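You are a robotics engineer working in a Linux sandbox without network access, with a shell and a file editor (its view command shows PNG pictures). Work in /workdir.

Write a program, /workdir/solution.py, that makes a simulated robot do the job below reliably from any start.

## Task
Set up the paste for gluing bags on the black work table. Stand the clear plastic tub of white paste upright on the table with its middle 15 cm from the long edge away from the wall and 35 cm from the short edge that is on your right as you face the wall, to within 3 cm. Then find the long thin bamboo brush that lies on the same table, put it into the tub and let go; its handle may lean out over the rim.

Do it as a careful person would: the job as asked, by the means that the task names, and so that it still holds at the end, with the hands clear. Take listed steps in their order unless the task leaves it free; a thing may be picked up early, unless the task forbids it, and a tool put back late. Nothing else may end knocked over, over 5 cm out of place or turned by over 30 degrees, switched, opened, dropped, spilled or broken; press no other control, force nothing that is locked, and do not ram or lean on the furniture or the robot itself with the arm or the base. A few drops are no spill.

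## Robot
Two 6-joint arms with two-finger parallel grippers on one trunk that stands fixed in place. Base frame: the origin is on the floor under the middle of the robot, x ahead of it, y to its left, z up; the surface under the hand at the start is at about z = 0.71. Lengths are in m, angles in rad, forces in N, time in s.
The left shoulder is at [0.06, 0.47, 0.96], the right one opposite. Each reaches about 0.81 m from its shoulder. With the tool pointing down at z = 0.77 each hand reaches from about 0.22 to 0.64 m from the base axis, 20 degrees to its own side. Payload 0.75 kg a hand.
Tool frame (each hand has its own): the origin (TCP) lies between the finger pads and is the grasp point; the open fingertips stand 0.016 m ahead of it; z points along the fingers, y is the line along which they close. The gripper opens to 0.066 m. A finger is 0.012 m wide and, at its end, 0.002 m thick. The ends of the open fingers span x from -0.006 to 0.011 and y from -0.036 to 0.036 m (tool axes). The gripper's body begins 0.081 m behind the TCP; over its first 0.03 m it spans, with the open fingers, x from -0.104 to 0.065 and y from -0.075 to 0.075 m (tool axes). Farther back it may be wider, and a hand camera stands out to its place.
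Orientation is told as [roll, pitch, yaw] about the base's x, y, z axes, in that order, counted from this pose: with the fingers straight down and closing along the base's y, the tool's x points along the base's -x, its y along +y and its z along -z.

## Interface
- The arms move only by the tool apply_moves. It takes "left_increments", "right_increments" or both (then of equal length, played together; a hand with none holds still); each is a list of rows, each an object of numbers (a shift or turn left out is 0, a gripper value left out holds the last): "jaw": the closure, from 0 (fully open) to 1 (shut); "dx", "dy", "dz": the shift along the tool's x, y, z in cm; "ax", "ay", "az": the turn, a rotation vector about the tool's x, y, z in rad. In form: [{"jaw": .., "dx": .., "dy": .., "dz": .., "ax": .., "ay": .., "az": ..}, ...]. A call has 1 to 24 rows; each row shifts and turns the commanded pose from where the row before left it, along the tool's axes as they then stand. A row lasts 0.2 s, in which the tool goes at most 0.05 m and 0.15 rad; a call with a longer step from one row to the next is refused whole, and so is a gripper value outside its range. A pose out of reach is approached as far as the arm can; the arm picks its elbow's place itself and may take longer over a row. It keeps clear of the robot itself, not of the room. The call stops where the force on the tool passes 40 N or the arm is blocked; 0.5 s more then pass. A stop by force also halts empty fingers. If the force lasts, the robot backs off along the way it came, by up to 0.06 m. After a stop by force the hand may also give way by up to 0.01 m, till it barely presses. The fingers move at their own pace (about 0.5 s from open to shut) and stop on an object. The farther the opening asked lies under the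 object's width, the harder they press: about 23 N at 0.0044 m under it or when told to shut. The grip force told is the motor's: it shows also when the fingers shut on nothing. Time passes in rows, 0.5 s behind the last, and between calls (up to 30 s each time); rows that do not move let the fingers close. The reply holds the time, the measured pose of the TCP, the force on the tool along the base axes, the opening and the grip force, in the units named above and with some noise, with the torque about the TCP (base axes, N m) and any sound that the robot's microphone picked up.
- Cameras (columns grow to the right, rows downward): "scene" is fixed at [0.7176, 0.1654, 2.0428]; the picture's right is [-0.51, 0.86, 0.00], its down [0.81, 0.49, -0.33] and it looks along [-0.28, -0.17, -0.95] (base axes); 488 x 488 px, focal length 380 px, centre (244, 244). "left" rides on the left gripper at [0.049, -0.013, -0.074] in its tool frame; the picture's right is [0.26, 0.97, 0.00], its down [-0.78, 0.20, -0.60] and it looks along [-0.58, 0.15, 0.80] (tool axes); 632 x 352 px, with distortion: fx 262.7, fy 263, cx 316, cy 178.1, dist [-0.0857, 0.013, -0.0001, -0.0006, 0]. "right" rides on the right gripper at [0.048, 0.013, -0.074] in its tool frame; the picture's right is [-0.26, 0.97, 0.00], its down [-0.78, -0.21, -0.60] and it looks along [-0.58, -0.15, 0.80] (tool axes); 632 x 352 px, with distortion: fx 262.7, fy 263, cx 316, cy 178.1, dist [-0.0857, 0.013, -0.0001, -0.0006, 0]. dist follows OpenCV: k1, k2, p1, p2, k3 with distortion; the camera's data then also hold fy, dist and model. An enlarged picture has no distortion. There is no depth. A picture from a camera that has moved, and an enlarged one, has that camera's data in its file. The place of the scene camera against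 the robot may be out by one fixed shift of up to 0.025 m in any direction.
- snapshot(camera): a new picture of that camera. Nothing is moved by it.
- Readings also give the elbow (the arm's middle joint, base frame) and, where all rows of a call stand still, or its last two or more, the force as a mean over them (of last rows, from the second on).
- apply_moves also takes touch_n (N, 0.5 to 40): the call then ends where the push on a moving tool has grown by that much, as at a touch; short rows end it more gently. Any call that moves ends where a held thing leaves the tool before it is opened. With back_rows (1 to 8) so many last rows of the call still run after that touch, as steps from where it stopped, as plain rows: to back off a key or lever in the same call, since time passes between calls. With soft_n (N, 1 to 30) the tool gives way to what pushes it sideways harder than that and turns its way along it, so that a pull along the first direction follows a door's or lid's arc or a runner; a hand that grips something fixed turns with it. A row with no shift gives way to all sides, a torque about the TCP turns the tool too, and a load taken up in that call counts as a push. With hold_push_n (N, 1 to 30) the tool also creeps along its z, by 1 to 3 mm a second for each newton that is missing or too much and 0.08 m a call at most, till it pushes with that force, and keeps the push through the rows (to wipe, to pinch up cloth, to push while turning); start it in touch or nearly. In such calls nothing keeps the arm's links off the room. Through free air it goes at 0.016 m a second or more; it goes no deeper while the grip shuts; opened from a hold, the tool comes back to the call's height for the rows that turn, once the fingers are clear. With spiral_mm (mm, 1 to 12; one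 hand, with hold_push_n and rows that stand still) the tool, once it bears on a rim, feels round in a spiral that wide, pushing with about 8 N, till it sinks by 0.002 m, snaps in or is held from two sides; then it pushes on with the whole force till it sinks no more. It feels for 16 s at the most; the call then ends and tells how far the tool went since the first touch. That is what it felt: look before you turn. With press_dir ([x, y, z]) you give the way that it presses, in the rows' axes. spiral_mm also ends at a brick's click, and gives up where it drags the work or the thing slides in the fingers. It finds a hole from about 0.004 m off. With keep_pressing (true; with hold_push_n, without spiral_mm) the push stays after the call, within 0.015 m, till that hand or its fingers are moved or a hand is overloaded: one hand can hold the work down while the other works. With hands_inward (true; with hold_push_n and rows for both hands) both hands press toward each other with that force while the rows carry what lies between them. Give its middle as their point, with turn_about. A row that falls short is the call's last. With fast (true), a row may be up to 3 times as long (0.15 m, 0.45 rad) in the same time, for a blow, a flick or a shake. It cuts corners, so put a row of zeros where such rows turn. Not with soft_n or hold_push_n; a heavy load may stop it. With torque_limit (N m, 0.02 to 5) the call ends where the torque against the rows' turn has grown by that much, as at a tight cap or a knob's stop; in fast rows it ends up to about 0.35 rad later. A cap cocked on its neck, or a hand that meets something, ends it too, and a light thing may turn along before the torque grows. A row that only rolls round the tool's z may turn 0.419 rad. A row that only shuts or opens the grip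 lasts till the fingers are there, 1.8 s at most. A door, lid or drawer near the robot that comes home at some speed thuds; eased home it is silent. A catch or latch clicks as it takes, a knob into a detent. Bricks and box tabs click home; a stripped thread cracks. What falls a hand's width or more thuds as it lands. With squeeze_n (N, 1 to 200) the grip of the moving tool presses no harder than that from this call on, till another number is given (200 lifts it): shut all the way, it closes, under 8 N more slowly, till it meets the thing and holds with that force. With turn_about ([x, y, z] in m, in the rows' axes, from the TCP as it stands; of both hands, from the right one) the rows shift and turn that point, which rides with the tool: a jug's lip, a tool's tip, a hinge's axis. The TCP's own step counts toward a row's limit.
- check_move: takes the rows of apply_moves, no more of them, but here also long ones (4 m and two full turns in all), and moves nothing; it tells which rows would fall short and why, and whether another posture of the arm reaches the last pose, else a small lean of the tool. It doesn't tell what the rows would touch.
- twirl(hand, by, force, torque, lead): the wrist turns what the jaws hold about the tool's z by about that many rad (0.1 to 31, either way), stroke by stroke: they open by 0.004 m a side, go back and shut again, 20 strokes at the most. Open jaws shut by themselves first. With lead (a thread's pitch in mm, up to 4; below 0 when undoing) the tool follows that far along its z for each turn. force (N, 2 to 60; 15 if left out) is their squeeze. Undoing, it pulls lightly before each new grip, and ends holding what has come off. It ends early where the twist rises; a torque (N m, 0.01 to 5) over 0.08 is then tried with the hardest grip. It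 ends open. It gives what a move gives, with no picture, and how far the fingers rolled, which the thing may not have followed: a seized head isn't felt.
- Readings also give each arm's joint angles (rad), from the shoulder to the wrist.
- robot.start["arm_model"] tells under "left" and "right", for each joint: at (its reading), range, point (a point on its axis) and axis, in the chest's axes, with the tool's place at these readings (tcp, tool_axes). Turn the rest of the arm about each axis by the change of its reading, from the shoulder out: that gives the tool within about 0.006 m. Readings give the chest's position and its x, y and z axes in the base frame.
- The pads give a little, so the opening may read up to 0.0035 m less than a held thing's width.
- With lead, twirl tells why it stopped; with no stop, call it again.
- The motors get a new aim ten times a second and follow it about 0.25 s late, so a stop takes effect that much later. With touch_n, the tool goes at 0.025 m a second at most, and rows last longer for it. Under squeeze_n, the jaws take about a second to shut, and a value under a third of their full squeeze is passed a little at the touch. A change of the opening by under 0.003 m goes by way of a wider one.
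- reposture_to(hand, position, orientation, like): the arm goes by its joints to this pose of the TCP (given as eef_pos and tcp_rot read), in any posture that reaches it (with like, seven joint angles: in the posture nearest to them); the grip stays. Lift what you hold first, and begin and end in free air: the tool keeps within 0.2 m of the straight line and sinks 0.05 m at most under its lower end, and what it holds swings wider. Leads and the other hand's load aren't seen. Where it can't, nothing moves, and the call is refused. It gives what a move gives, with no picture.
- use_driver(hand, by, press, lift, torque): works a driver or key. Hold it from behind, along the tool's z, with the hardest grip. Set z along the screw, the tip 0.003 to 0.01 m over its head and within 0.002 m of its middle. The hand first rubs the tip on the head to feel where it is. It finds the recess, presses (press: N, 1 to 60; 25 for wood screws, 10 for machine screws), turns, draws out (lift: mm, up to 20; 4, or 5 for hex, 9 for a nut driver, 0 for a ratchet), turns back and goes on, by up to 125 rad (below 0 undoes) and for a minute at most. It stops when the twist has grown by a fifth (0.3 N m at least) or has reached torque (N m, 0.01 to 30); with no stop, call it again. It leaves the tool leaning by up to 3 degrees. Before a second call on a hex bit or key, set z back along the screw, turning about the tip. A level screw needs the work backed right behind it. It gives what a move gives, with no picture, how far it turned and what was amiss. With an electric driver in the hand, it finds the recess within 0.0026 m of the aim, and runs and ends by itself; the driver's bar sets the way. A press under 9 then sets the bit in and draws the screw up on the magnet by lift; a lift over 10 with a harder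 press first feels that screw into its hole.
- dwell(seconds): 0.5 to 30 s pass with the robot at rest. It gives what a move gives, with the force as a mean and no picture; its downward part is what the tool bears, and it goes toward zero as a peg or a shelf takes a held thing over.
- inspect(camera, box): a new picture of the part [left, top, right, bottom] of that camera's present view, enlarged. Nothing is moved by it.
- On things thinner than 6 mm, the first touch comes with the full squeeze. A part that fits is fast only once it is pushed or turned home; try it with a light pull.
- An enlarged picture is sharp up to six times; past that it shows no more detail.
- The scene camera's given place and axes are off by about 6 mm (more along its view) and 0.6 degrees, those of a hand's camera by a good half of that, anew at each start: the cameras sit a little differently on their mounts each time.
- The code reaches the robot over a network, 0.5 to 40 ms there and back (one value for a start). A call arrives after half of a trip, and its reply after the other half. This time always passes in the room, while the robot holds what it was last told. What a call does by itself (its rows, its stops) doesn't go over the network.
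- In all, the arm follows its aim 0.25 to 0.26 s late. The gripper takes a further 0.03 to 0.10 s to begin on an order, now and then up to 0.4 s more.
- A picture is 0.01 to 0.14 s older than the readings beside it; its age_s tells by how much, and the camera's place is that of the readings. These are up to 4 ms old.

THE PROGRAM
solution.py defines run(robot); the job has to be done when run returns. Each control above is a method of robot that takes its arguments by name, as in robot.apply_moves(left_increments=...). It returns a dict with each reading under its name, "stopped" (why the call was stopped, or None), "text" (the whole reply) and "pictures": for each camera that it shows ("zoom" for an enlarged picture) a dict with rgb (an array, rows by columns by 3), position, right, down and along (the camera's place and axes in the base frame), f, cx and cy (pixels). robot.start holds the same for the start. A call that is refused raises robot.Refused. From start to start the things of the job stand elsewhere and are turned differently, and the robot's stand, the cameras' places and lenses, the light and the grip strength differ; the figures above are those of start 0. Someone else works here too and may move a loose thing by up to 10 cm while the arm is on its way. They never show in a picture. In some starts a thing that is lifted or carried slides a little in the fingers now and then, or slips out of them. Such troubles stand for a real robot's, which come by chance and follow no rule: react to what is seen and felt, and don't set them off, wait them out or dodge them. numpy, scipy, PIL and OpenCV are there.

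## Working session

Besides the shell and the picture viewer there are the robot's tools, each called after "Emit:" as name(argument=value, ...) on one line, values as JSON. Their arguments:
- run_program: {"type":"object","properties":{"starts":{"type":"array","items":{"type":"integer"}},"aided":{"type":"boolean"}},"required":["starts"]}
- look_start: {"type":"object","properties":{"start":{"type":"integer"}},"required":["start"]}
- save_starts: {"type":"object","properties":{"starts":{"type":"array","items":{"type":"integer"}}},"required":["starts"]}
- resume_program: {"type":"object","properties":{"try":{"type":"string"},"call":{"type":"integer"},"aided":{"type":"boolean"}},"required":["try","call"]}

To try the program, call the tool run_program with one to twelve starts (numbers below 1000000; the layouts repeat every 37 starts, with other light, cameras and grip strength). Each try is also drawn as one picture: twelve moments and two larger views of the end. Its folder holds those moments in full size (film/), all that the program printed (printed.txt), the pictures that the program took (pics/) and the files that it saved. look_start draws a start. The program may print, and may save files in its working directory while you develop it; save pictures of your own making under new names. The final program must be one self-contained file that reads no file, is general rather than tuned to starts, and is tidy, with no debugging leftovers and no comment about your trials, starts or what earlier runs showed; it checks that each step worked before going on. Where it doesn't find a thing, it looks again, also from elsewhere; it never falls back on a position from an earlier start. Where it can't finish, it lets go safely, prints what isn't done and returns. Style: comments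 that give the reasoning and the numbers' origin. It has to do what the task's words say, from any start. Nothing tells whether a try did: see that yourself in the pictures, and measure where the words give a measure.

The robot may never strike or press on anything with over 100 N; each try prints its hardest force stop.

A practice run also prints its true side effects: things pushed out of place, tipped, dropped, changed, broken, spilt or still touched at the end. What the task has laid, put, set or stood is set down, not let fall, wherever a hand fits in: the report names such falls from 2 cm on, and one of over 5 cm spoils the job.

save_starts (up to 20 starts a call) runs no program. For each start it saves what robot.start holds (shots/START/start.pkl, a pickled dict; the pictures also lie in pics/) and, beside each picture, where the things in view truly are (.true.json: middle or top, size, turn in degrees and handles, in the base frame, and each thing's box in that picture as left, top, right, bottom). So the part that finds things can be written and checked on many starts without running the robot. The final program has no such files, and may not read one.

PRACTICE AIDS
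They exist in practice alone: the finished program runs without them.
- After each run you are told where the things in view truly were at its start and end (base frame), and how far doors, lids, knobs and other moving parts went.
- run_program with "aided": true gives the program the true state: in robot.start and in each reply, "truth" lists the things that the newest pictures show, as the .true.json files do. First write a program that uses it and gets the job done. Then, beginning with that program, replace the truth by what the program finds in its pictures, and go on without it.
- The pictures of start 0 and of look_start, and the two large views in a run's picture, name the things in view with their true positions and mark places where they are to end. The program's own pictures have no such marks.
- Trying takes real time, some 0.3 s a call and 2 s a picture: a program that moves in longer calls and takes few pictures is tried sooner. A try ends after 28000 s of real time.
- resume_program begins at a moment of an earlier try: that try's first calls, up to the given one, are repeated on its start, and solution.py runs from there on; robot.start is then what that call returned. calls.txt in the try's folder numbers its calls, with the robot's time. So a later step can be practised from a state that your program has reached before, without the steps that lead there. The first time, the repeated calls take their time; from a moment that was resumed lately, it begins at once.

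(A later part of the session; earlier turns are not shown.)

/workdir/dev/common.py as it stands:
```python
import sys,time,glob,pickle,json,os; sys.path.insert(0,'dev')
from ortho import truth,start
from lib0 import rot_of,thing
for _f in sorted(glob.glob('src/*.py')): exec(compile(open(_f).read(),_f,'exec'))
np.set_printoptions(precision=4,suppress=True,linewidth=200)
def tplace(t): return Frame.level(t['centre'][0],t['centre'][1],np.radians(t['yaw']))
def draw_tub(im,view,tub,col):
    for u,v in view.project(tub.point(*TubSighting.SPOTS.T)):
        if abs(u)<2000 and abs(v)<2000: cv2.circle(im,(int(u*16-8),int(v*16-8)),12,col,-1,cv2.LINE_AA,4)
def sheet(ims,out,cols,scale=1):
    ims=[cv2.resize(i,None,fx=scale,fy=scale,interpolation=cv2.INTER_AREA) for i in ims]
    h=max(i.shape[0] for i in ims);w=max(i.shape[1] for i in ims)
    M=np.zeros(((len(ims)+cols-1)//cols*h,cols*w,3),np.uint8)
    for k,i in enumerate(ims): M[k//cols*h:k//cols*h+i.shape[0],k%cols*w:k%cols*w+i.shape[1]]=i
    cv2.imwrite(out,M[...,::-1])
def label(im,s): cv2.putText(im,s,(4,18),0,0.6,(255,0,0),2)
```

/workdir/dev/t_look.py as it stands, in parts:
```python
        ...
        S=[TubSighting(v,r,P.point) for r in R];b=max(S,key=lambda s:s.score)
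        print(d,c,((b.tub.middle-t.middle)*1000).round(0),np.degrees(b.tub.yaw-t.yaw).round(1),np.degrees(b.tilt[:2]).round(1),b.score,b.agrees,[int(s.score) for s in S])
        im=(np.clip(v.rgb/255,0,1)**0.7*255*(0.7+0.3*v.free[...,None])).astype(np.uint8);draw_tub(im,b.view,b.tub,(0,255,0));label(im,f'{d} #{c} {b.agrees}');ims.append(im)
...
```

Emit:
run_program(starts=[20,21,22,23,24,25,26,27,28,29,30,31], aided=true)

```text
start 20: the program ran to its end; ended at 81 s after 65 calls; force stops 0; side effects: none; picture: runs/010_start20/film.png
truly, at the start (base frame, m): clear paste tub middle [0.361, 0.039, 0.745], turned -90.0 degrees; black work table top [0.609, 0.1, 0.71], turned -90.0 degrees; bamboo paste brush middle [0.391, -0.414, 0.715], turned -32.0 degrees; unfinished paper bag middle [0.598, -0.035, 0.712], its own corners [[0.594, -0.1, 0.716], [0.602, -0.1, 0.716], [0.703, 0.1, 0.711], [0.493, 0.1, 0.711]], 85% lying open; yellow card former middle [0.598, 0.093, 0.711], turned 0.0 degrees
truly, at the end (base frame, m): clear paste tub middle [0.394, -0.158, 0.745], turned -90.0 degrees; black work table top [0.609, 0.1, 0.71], turned -90.0 degrees; bamboo paste brush middle [0.39, -0.208, 0.766], turned 88.0 degrees
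#0 start | T [0.361, 0.039, 0.745] y-90 t0 z0.71 | B [0.391, -0.414, 0.715] y-32 t0 z0.709
Looking again: the brush isn't where it was.
Done: the tub stands 7 mm from its place, with the brush in it.

start 21: the program ran to its end; ended at 80 s after 64 calls; force stops 0; side effects: none; picture: runs/010_start21/film.png
truly, at the start (base frame, m): clear paste tub middle [0.347, 0.18, 0.745], turned -90.0 degrees; black work table top [0.66, 0.1, 0.71], turned -90.0 degrees; bamboo paste brush middle [0.521, -0.414, 0.715], turned 23.0 degrees; yellow card former middle [0.648, 0.092, 0.711], turned 0.0 degrees
truly, at the end (base frame, m): clear paste tub middle [0.435, -0.144, 0.745], turned -88.0 degrees; black work table top [0.66, 0.1, 0.71], turned -90.0 degrees; bamboo paste brush middle [0.431, -0.194, 0.766], turned 91.0 degrees
#0 start | T [0.347, 0.18, 0.745] y-90 t0 z0.71 | B [0.521, -0.414, 0.715] y23 t0 z0.709
Looking again: the brush isn't where it was.
Done: the tub stands 9 mm from its place, with the brush in it.

start 22: the program ran to its end; ended at 118 s after 97 calls; force stops 0; side effects: none; picture: runs/010_start22/film.png
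truly, at the start (base frame, m): clear paste tub middle [0.392, 0.04, 0.745], turned -90.0 degrees; black work table top [0.61, 0.15, 0.71], turned -90.0 degrees; bamboo paste brush middle [0.488, -0.397, 0.715], turned -150.0 degrees; unfinished paper bag middle [0.598, 0.015, 0.712], its own corners [[0.594, -0.05, 0.716], [0.602, -0.05, 0.716], [0.703, 0.15, 0.711], [0.493, 0.15, 0.711]], 85% lying open; yellow card former middle [0.598, 0.142, 0.711], turned 0.0 degrees; paper bag middle [0.772, -0.248, 0.79], its own corners [[0.705, -0.236, 0.792], [0.704, -0.244, 0.792], [0.891, -0.369, 0.79], [0.916, -0.16, 0.789]], 81% lying open
truly, at the end (base frame, m): clear paste tub middle [0.388, -0.098, 0.745], turned -91.0 degrees; black work table top [0.61, 0.15, 0.71], turned -90.0 degrees; bamboo paste brush middle [0.392, -0.048, 0.766], turned -91.0 degrees
#0 start | T [0.392, 0.04, 0.745] y-90 t0 z0.71 | B [0.488, -0.397, 0.715] y-150 t5 z0.708
Looking again: the brush isn't where it was.
Looking again: the tub isn't where it was.
Done: the tub stands 2 mm from its place, with the brush in it.

start 23: the program ran to its end; ended at 69 s after 52 calls; force stops 0; side effects: none; picture: runs/010_start23/film.png
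truly, at the start (base frame, m): clear paste tub middle [0.383, 0.213, 0.745], turned -90.0 degrees; black work table top [0.61, 0.1, 0.71], turned -90.0 degrees; bamboo paste brush middle [0.503, -0.356, 0.715], turned 138.0 degrees; yellow card former middle [0.598, 0.092, 0.711], turned 0.0 degrees
truly, at the end (base frame, m): clear paste tub middle [0.39, -0.146, 0.745], turned -92.0 degrees; black work table top [0.61, 0.1, 0.71], turned -90.0 degrees; bamboo paste brush middle [0.381, -0.195, 0.766], turned 88.0 degrees
#0 start | T [0.383, 0.213, 0.745] y-90 t0 z0.71 | B [0.503, -0.356, 0.715] y138 t0 z0.709
Done: the tub stands 6 mm from its place, with the brush in it.

start 24: the program ran to its end; ended at 97 s after 78 calls; force stops 0; side effects: none; picture: runs/010_start24/film.png
truly, at the start (base frame, m): clear paste tub middle [0.31, 0.153, 0.745], turned -90.0 degrees; black work table top [0.61, 0.15, 0.71], turned -90.0 degrees; bamboo paste brush middle [0.571, -0.279, 0.715], turned -92.0 degrees
truly, at the end (base frame, m): clear paste tub middle [0.388, -0.094, 0.745], turned -86.0 degrees; black work table top [0.61, 0.15, 0.71], turned -90.0 degrees; bamboo paste brush middle [0.379, -0.045, 0.766], turned -82.0 degrees
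#0 start | T [0.31, 0.153, 0.745] y-90 t0 z0.71 | B [0.571, -0.279, 0.715] y-92 t0 z0.709
Looking again: the right arm stopped: stopped in row 9 (right hand): the held thing left the tool; the command
Done: the tub stands 7 mm from its place, with the brush in it.

start 25: the program ran to its end; ended at 68 s after 55 calls; force stops 0; side effects: none; picture: runs/010_start25/film.png
truly, at the start (base frame, m): clear paste tub middle [0.357, 0.037, 0.745], turned -90.0 degrees; black work table top [0.61, 0.15, 0.71], turned -90.0 degrees; bamboo paste brush middle [0.538, -0.263, 0.715], turned 83.0 degrees; unfinished paper bag middle [0.598, 0.015, 0.712], its own corners [[0.594, -0.05, 0.716], [0.602, -0.05, 0.716], [0.703, 0.15, 0.711], [0.493, 0.15, 0.711]], 85% lying open; yellow card former middle [0.598, 0.142, 0.711], turned 0.0 degrees
truly, at the end (base frame, m): clear paste tub middle [0.392, -0.111, 0.745], turned -90.0 degrees; black work table top [0.61, 0.15, 0.71], turned -90.0 degrees; bamboo paste brush middle [0.389, -0.16, 0.766], turned 90.0 degrees
#0 start | T [0.357, 0.037, 0.745] y-90 t0 z0.71 | B [0.538, -0.263, 0.715] y83 t0 z0.709
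Done: the tub stands 9 mm from its place, with the brush in it.

start 26: the program ran to its end; ended at 70 s after 55 calls; force stops 0; side effects: none; picture: runs/010_start26/film.png
truly, at the start (base frame, m): clear paste tub middle [0.358, 0.095, 0.745], turned -90.0 degrees; black work table top [0.61, 0.15, 0.71], turned -90.0 degrees; bamboo paste brush middle [0.592, -0.257, 0.716], turned 94.0 degrees; unfinished paper bag middle [0.598, 0.015, 0.712], its own corners [[0.594, -0.05, 0.716], [0.602, -0.05, 0.716], [0.703, 0.15, 0.711], [0.493, 0.15, 0.711]], 85% lying open
truly, at the end (base frame, m): clear paste tub middle [0.388, -0.104, 0.745], turned -91.0 degrees; black work table top [0.61, 0.15, 0.71], turned -90.0 degrees; bamboo paste brush middle [0.384, -0.055, 0.766], turned -84.0 degrees
#0 start | T [0.358, 0.095, 0.745] y-90 t0 z0.71 | B [0.592, -0.257, 0.716] y94 t6 z0.709
Done: the tub stands 5 mm from its place, with the brush in it.

start 27: the program ran to its end; ended at 81 s after 64 calls; force stops 0; side effects: none; picture: runs/010_start27/film.png
truly, at the start (base frame, m): clear paste tub middle [0.349, 0.213, 0.745], turned -90.0 degrees; black work table top [0.609, 0.2, 0.71], turned -90.0 degrees; bamboo paste brush middle [0.529, -0.194, 0.715], turned -171.0 degrees; yellow card former middle [0.598, 0.193, 0.711], turned 0.0 degrees; unfinished paper bag middle [0.598, 0.065, 0.712], its own corners [[0.594, 0.0, 0.716], [0.602, 0.0, 0.716], [0.703, 0.2, 0.711], [0.493, 0.2, 0.711]], 85% lying open
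truly, at the end (base frame, m): clear paste tub middle [0.394, -0.046, 0.745], turned -90.0 degrees; black work table top [0.609, 0.2, 0.71], turned -90.0 degrees; bamboo paste brush middle [0.385, 0.004, 0.766], turned -86.0 degrees
#0 start | T [0.349, 0.213, 0.745] y-90 t0 z0.71 | B [0.529, -0.194, 0.715] y-171 t0 z0.709
Looking again: the brush isn't where it was.
Done: the tub stands 5 mm from its place, with the brush in it.

start 28: the program ran to its end; ended at 67 s after 53 calls; force stops 0; side effects: none; picture: runs/010_start28/film.png
truly, at the start (base frame, m): clear paste tub middle [0.381, 0.241, 0.745], turned -90.0 degrees; black work table top [0.61, 0.15, 0.71], turned -90.0 degrees; bamboo paste brush middle [0.43, -0.358, 0.715], turned 161.0 degrees; yellow card former middle [0.598, 0.142, 0.711], turned 0.0 degrees; unfinished paper bag middle [0.598, 0.015, 0.712], its own corners [[0.594, -0.05, 0.716], [0.602, -0.05, 0.716], [0.703, 0.15, 0.711], [0.493, 0.15, 0.711]], 85% lying open
truly, at the end (base frame, m): clear paste tub middle [0.394, -0.104, 0.745], turned -88.0 degrees; black work table top [0.61, 0.15, 0.71], turned -90.0 degrees; bamboo paste brush middle [0.39, -0.055, 0.766], turned -87.0 degrees
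#0 start | T [0.381, 0.241, 0.745] y-90 t0 z0.71 | B [0.43, -0.358, 0.715] y161 t0 z0.709
Done: the tub stands 5 mm from its place, with the brush in it.

start 29: the program ran to its end; ended at 69 s after 53 calls; force stops 0; side effects: none; picture: runs/010_start29/film.png
truly, at the start (base frame, m): clear paste tub middle [0.406, 0.283, 0.745], turned -90.0 degrees; black work table top [0.61, 0.15, 0.71], turned -90.0 degrees; bamboo paste brush middle [0.419, -0.301, 0.715], turned -170.0 degrees; yellow card former middle [0.598, 0.142, 0.711], turned 0.0 degrees; unfinished paper bag middle [0.598, 0.015, 0.712], its own corners [[0.594, -0.05, 0.716], [0.602, -0.05, 0.716], [0.703, 0.15, 0.711], [0.493, 0.15, 0.711]], 85% lying open
truly, at the end (base frame, m): clear paste tub middle [0.39, -0.099, 0.745], turned -92.0 degrees; black work table top [0.61, 0.15, 0.71], turned -90.0 degrees; bamboo paste brush middle [0.381, -0.049, 0.766], turned -88.0 degrees
#0 start | T [0.406, 0.283, 0.745] y-90 t0 z0.71 | B [0.419, -0.301, 0.715] y-170 t0 z0.709
Done: the tub stands 4 mm from its place, with the brush in it.

start 30: the program ran to its end; ended at 70 s after 56 calls; force stops 0; side effects: none; picture: runs/010_start30/film.png
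truly, at the start (base frame, m): clear paste tub middle [0.382, 0.055, 0.745], turned -90.0 degrees; black work table top [0.66, 0.1, 0.71], turned -90.0 degrees; bamboo paste brush middle [0.595, -0.323, 0.715], turned 91.0 degrees; yellow card former middle [0.648, 0.093, 0.711], turned 0.0 degrees; unfinished paper bag middle [0.648, -0.035, 0.712], its own corners [[0.644, -0.1, 0.716], [0.652, -0.1, 0.716], [0.753, 0.1, 0.711], [0.543, 0.1, 0.711]], 85% lying open
truly, at the end (base frame, m): clear paste tub middle [0.44, -0.158, 0.745], turned -89.0 degrees; black work table top [0.66, 0.1, 0.71], turned -90.0 degrees; bamboo paste brush middle [0.428, -0.208, 0.766], turned 90.0 degrees
#0 start | T [0.382, 0.055, 0.745] y-90 t0 z0.71 | B [0.595, -0.323, 0.715] y91 t0 z0.709
Done: the tub stands 7 mm from its place, with the brush in it.

start 31: the program ran to its end; ended at 78 s after 65 calls; force stops 0; side effects: none; picture: runs/010_start31/film.png
truly, at the start (base frame, m): clear paste tub middle [0.396, 0.022, 0.745], turned -90.0 degrees; black work table top [0.61, 0.15, 0.71], turned -90.0 degrees; bamboo paste brush middle [0.48, -0.34, 0.715], turned 10.0 degrees; unfinished paper bag middle [0.598, 0.015, 0.712], its own corners [[0.594, -0.05, 0.716], [0.602, -0.05, 0.716], [0.703, 0.15, 0.711], [0.493, 0.15, 0.711]], 85% lying open; yellow card former middle [0.598, 0.142, 0.711], turned 0.0 degrees; paper bag middle [0.772, -0.248, 0.79], its own corners [[0.705, -0.236, 0.792], [0.704, -0.244, 0.792], [0.891, -0.369, 0.79], [0.916, -0.16, 0.789]], 81% lying open
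truly, at the end (base frame, m): clear paste tub middle [0.397, -0.099, 0.745], turned -93.0 degrees; black work table top [0.61, 0.15, 0.71], turned -90.0 degrees; bamboo paste brush middle [0.398, -0.148, 0.766], turned 88.0 degrees
#0 start | T [0.396, 0.022, 0.745] y-90 t0 z0.71 | B [0.48, -0.34, 0.715] y10 t0 z0.709
Looking again: the brush isn't where it was.
Done: the tub stands 7 mm from its place, with the brush in it.
```

```bash
cd /workdir && for s in 20 21 22 24 27 31; do echo "== $s"; grep -B9 -A3 "Looking again" runs/010_start$s/trace.txt | grep -v snaps | cut -c1-190 | sed 's/F=\[[^]]*\]//'; done; echo; for s in 20 21 22 23 24 25 26 27 28 29 30 31; do grep -m1 -B1 -A1 " push" runs/010_start$s/trace.txt | cut -c1-160 | sed 's/apply t=[0-9.]*//'; echo; done
```

```text
== 20
#28 apply t=35.3 r [0.298, -0.3552, 0.836] o=0.066 
    see_brush [-4. -4.  0.] yaw -1.0 tilt [-0.8 -1.4] at [ 0.391  -0.4171  0.7157]
#30 apply t=37.5 r [0.4056, -0.4253, 0.7733] o=0.034  | B [0.395, -0.412, 0.715] y-32 t0 z0.709
    see_brush [-0.  2.  0.] yaw 0.1 tilt [-0.8 -1.4] at [ 0.3918 -0.4149  0.7157]
#32 apply t=38.7 r [0.4047, -0.425, 0.7412] o=0.034  | B [0.446, -0.383, 0.715] y-42 t0 z0.709
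#33 apply t=39.4 r [0.4037, -0.4244, 0.7369] o=0.034 
Looking again: the brush isn't where it was.
#35 apply t=41.8 r [0.3983, -0.4252, 0.8668] o=0.034 
#36 apply t=44.4 r [0.122, -0.2226, 1.015] o=0.066 
== 21
#28 inspe
#29 inspe
    survey tub [ 0.4355 -0.1406  0.71  ] -88 off [-5. -6.] brush (array([ 0.5195, -0.4129,  0.7157]), 23, 0)
#30 check every row is in reach
#31 apply t=39.7 r [0.4125, -0.4534, 0.8346] o=0.0657 
    see_brush [-1. -6.  0.] yaw -3.1 tilt [-1.4  3.2] at [ 0.5207 -0.4185  0.7157]
#33 apply t=41.7 r [0.5012, -0.434, 0.7677] o=0.0338  | B [0.512, -0.354, 0.715] y15 t0 z0.709
Looking again: the brush isn't where it was.
#35 apply t=43.7 r [0.4843, -0.4464, 0.8602] o=0.0338  | B [0.509, -0.333, 0.715] y12 t0 z0.709
#36 apply t=46.6 r [0.1221, -0.2238, 1.0129] o=0.0657 
== 22
#32 apply t=38.0 r [0.39, -0.4339, 0.8383] o=0.0659 
    see_brush [ 2. 10.  0.] yaw 1.6 tilt [-1.4  2.4] at [ 0.4927 -0.3962  0.7157]
#34 apply t=40.3 r [0.4903, -0.3956, 0.7729] o=0.034 
    see_brush [-1. -3.  0.] yaw -0.1 tilt [-1.4  2.4] at [ 0.492  -0.3932  0.7157]
#36 apply t=41.5 r [0.4813, -0.3987, 0.7407] o=0.034  | B [0.531, -0.319, 0.715] y-152 t0 z0.709
#37 apply t=42.2 r [0.4796, -0.3991, 0.737] o=0.034 
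Looking again: the brush isn't where it was.
#39 apply t=44.6 r [0.482, -0.3941, 0.8602] o=0.034 
#40 apply t=47.3 r [0.1215, -0.2256, 1.0083] o=0.0659 
--
    see_tub [-2. -6. -7.] yaw -1.4 tilt [0.4 0.9] at [ 0.386  -0.093   0.7033]
#58 apply t=68.3 r [0.3878, -0.064, 0.8025] o=0.0086  | B [0.393, -0.053, 0.799] y-94 t26 z0.736
#60 apply t=70.3 r [0.3854, -0.0639, 0.8672] o=0.0086  | B [0.39, -0.054, 0.862] y-94 t25 z0.803
#61 apply t=73.8 r [0.4077, -0.3522, 0.8688] o=0.0086  | B [0.419, -0.355, 0.855] y179 t7 z0.834
#62 apply t=75.8 r [0.4109, -0.3537, 0.7514] o=0.0086  | B [0.423, -0.359, 0.738] y178 t5 z0.721
#63 apply t=77.0 r [0.4103, -0.3543, 0.7499] o=0.0093  | B [0.423, -0.359, 0.736] y178 t5 z0.719
#64 apply t=77.9 r [0.4057, -0.3566, 0.7316] o=0.0093  | B [0.418, -0.362, 0.719] y177 t2 z0.71
#65 apply t=78.8 r [0.4068, -0.3567, 0.7308] o=0.0304  | B [0.418, -0.362, 0.715] y177 t0 z0.709
Looking again: the tub isn't where it was.
#66 apply t=80.9 r [0.4028, -0.356, 0.8649] o=0.0304 
#67 apply t=83.3 r [0.1235, -0.2235, 1.0063] o=0.0659 
== 24
#38 apply t=45.1 r [0.5684, -0.2913, 0.7395] o=0.0338 
#39 apply t=45.9 r [0.5681, -0.2913, 0.7388] o=0.0338 
    see_brush [-1.  0.  0.] yaw -0.1 tilt [-0.9  0. ] at [ 0.5706 -0.2793  0.7157]
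#41 apply t=48.5 r [0.5666, -0.2916, 0.7293] o=0.0346  push
#42 apply t=49.4 r [0.567, -0.2915, 0.728] o=0.0198 
#43 apply t=50.7 r [0.5672, -0.2915, 0.728] o=0.0198  push
#44 apply t=51.6 r [0.569, -0.2915, 0.7276] o=0.0084  | B [0.572, -0.279, 0.715] y-91 t9 z0.709
#45 apply t=54.4 r [0.5633, -0.2945, 0.8623] o=0.0  STOP stopped in row 9 (right hand): the held thing left the tool; the commanded pose is now the measured one [stopped in 
Looking again: the right arm stopped: stopped in row 9 (right hand): the held thing left the tool; the commanded pose is now the measured one.
#46 apply t=56.0 r [0.5545, -0.2844, 0.9029] o=0.0 
#47 apply t=59.1 r [0.1225, -0.2201, 1.0146] o=0.0661 
== 27
#28 apply t=36.2 r [0.4275, -0.215, 0.8415] o=0.0659 
    see_brush [ 0. -6.  0.] yaw -1.1 tilt [ 0.2 -1.2] at [ 0.5384 -0.1921  0.7157]
#30 apply t=38.3 r [0.5254, -0.2033, 0.7748] o=0.034  | B [0.532, -0.221, 0.715] y-170 t0 z0.709
    see_brush [-6.  2.  0.] yaw 0.1 tilt [ 0.2 -1.2] at [ 0.5445 -0.1928  0.7157]
#32 apply t=39.5 r [0.5236, -0.1994, 0.7421] o=0.034  | B [0.54, -0.289, 0.715] y-166 t0 z0.709
#33 apply t=40.2 r [0.5232, -0.1993, 0.7365] o=0.034 
Looking again: the brush isn't where it was.
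#35 apply t=42.6 r [0.5216, -0.2095, 0.8605] o=0.034 
#36 apply t=45.3 r [0.1239, -0.2187, 1.0163] o=0.0659 
== 31
#28 inspe
#29 inspe
    survey tub [ 0.389  -0.0868  0.71  ] -93 off [-2.  7.] brush (array([ 0.4703, -0.3289,  0.7157]), 10, 0)
#30 check every row is in reach
#31 apply t=36.5 r [0.3553, -0.3487, 0.8359] o=0.0656 
    see_brush [ 4. -0.  0.] yaw 6.1 tilt [-0.4  2.1] at [ 0.4747 -0.3286  0.7157]
#33 apply t=38.8 r [0.4732, -0.3276, 0.7696] o=0.0337  | B [0.518, -0.379, 0.715] y13 t0 z0.709
Looking again: the brush isn't where it was.
#35 apply t=40.8 r [0.4548, -0.3336, 0.8637] o=0.0337 
#36 apply t=43.4 r [0.1212, -0.2218, 1.009] o=0.0656 

#19  r [0.3902, -0.2481, 0.7902] o=0.0041 F=[13.8, 6.6, -9.6] | T [0.389, -0.156, 0.769] y-90 t2 z0.729
#20  r [0.395, -0.2474, 0.7901] o=0.0041 F=[3.0, 1.1, 4.4] push | T [0.394, -0.155, 0.77] y-90 t1 z0.732
#21  r [0.3947, -0.2479, 0.7892] o=0.0502 F=[4.1, -0.2, -1.1] | T [0.394, -0.157, 0.745] y-90 t0 z0.71

#22  r [0.4414, -0.2395, 0.8039] o=0.0043 F=[1.1, -0.6, 5.1] | T [0.438, -0.145, 0.782] y-89 t3 z0.742
#23  r [0.4405, -0.2388, 0.7857] o=0.0043 F=[0.2, -0.9, 5.4] push | T [0.437, -0.144, 0.764] y-89 t3 z0.724
#24  r [0.4405, -0.2387, 0.7854] o=0.0496 F=[-5.7, -1.6, 5.5] | T [0.435, -0.144, 0.745] y-88 t0 z0.71

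#23  r [0.3895, -0.1881, 0.7952] o=0.0049 F=[-5.5, -4.0, 2.9] | T [0.389, -0.097, 0.764] y-91 t5 z0.719
#24  r [0.3889, -0.1879, 0.7801] o=0.0049 F=[-4.8, -4.8, 7.1] push | T [0.388, -0.096, 0.75] y-91 t4 z0.707
#25  r [0.3889, -0.188, 0.7795] o=0.0494 F=[-4.2, -2.1, 5.0] | T [0.388, -0.099, 0.745] y-91 t0 z0.71

#19  l [0.3928, -0.0615, 0.792] o=0.0043 F=[-17.0, 24.6, 1.3] | T [0.389, -0.145, 0.761] y-92 t6 z0.715
#20  l [0.3931, -0.0639, 0.7804] o=0.0043 F=[-10.1, 14.8, 5.5] push | T [0.389, -0.148, 0.751] y-92 t5 z0.707
#21  l [0.3928, -0.0643, 0.7783] o=0.0498 F=[-3.7, 6.1, 5.0] | T [0.39, -0.146, 0.745] y-92 t0 z0.71

#24  r [0.3934, -0.1945, 0.7924] o=0.0038 F=[-0.5, -0.9, 4.9] | T [0.391, -0.1, 0.768] y-87 t7 z0.722
#25  r [0.3923, -0.1943, 0.7765] o=0.0038 F=[-0.7, -0.5, 4.9] push | T [0.39, -0.099, 0.752] y-87 t7 z0.705
#26  r [0.3924, -0.1948, 0.776] o=0.0502 F=[-3.6, -1.3, -1.2] | T [0.387, -0.101, 0.745] y-86 t0 z0.71

#22  r [0.3924, -0.2026, 0.7968] o=0.0041 F=[-6.2, -4.5, 3.8] | T [0.391, -0.108, 0.768] y-90 t2 z0.729
#23  r [0.3928, -0.2024, 0.7803] o=0.0041 F=[-5.5, -4.3, 5.0] push | T [0.392, -0.108, 0.752] y-90 t2 z0.712
#24  r [0.3924, -0.2026, 0.7802] o=0.0503 F=[-4.9, -1.1, 0.2] | T [0.392, -0.11, 0.745] y-90 t0 z0.71

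#22  r [0.3842, -0.198, 0.7913] o=0.0039 F=[-2.6, -2.9, 3.1] | T [0.389, -0.104, 0.765] y-90 t2 z0.726
#23  r [0.3833, -0.1974, 0.7759] o=0.0039 F=[0.1, -0.4, 4.6] push | T [0.388, -0.104, 0.75] y-90 t2 z0.71
#24  r [0.3833, -0.1975, 0.7759] o=0.0499 F=[1.7, 0.2, 0.4] | T [0.387, -0.106, 0.745] y-90 t0 z0.71

#19  l [0.3953, 0.0468, 0.7932] o=0.0046 F=[-11.2, 12.6, 2.7] | T [0.392, -0.046, 0.762] y-90 t6 z0.716
#20  l [0.3963, 0.0436, 0.7795] o=0.0046 F=[-8.0, 11.0, 6.5] push | T [0.393, -0.05, 0.75] y-90 t4 z0.706
#21  l [0.3967, 0.0433, 0.7797] o=0.0505 F=[1.3, -0.9, -0.4] | T [0.393, -0.048, 0.745] y-90 t0 z0.71

#20  l [0.3983, -0.0087, 0.7949] o=0.0053 F=[-7.8, 11.3, 5.8] | T [0.395, -0.106, 0.752] y-88 t6 z0.705
#21  l [0.3981, -0.0092, 0.7933] o=0.0055 F=[-5.6, 7.7, 7.8] push | T [0.393, -0.107, 0.752] y-89 t5 z0.705
#22  l [0.3965, -0.0096, 0.7907] o=0.0498 F=[-2.5, 4.2, 3.9] | T [0.394, -0.102, 0.745] y-88 t0 z0.71

#20  l [0.3929, -0.0104, 0.7873] o=0.0041 F=[-13.3, 16.9, 3.1] | T [0.388, -0.1, 0.77] y-91 t3 z0.728
#21  l [0.3931, -0.0133, 0.7638] o=0.0041 F=[-11.2, 14.0, 8.0] push | T [0.388, -0.103, 0.748] y-91 t2 z0.708
#22  l [0.393, -0.0148, 0.7625] o=0.0499 F=[-4.3, 6.2, 5.0] | T [0.388, -0.102, 0.745] y-91 t0 z0.71

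#23  r [0.4416, -0.2477, 0.7984] o=0.0043 F=[4.1, 1.3, 4.2] | T [0.44, -0.156, 0.767] y-90 t6 z0.721
#24  r [0.4416, -0.2474, 0.7819] o=0.0043 F=[0.9, 0.1, 5.3] push | T [0.44, -0.156, 0.751] y-90 t5 z0.706
#25  r [0.4417, -0.2478, 0.7815] o=0.0499 F=[-2.8, -0.6, 0.7] | T [0.44, -0.158, 0.745] y-89 t0 z0.71

#22  r [0.3922, -0.1915, 0.7978] o=0.0048 F=[3.2, 2.6, -2.2] | T [0.395, -0.099, 0.77] y-91 t4 z0.727
#23  r [0.3944, -0.1905, 0.7886] o=0.0048 F=[0.7, 0.0, 5.2] push | T [0.398, -0.098, 0.761] y-91 t4 z0.718
#24  r [0.3953, -0.1904, 0.7884] o=0.0496 F=[0.0, -0.6, 3.9] | T [0.397, -0.099, 0.745] y-93 t0 z0.71
```

```bash
cd /workdir && sed -i 's/b.score,b.agrees,/b.score,b.agrees,np.round(b.shares,2),/' dev/t_look.py && python3 dev/t_look.py 010_start22:57,59,85,87 && grep -A3 "^#8[57] " runs/010_start22/trace.txt | cut -c1-150
```

```text
010_start22 57 [-1.  2. -7.] -1.6 [-0.8  0.6] 52 True [1.   0.48] [52, 44, 52, 50, 47, 50, 46, 46, 52]
010_start22 59 [ 6. 10. -1.] 4.6 [-0.1  1.6] 25 False [0.  0.7] [22, 20, 23, 13, 21, 25, 18, 16, 24]Traceback (most recent call last):
  File "/workdir/dev/t_look.py", line 17, in <module>
    v,P=hand_view(L,c);t=tplace(last_truth(L,c,'clear paste tub'))
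        ~~~~~~~~~^^^^^
  File "/workdir/dev/t_look.py", line 4, in hand_view
    h=L[c][1]['camera'];last=[l[2] for l in L[:c] if 'left_opening' in l[2]][-1]
      ~~~~~~~^^^^^^^^^^
KeyError: 'camera'
```

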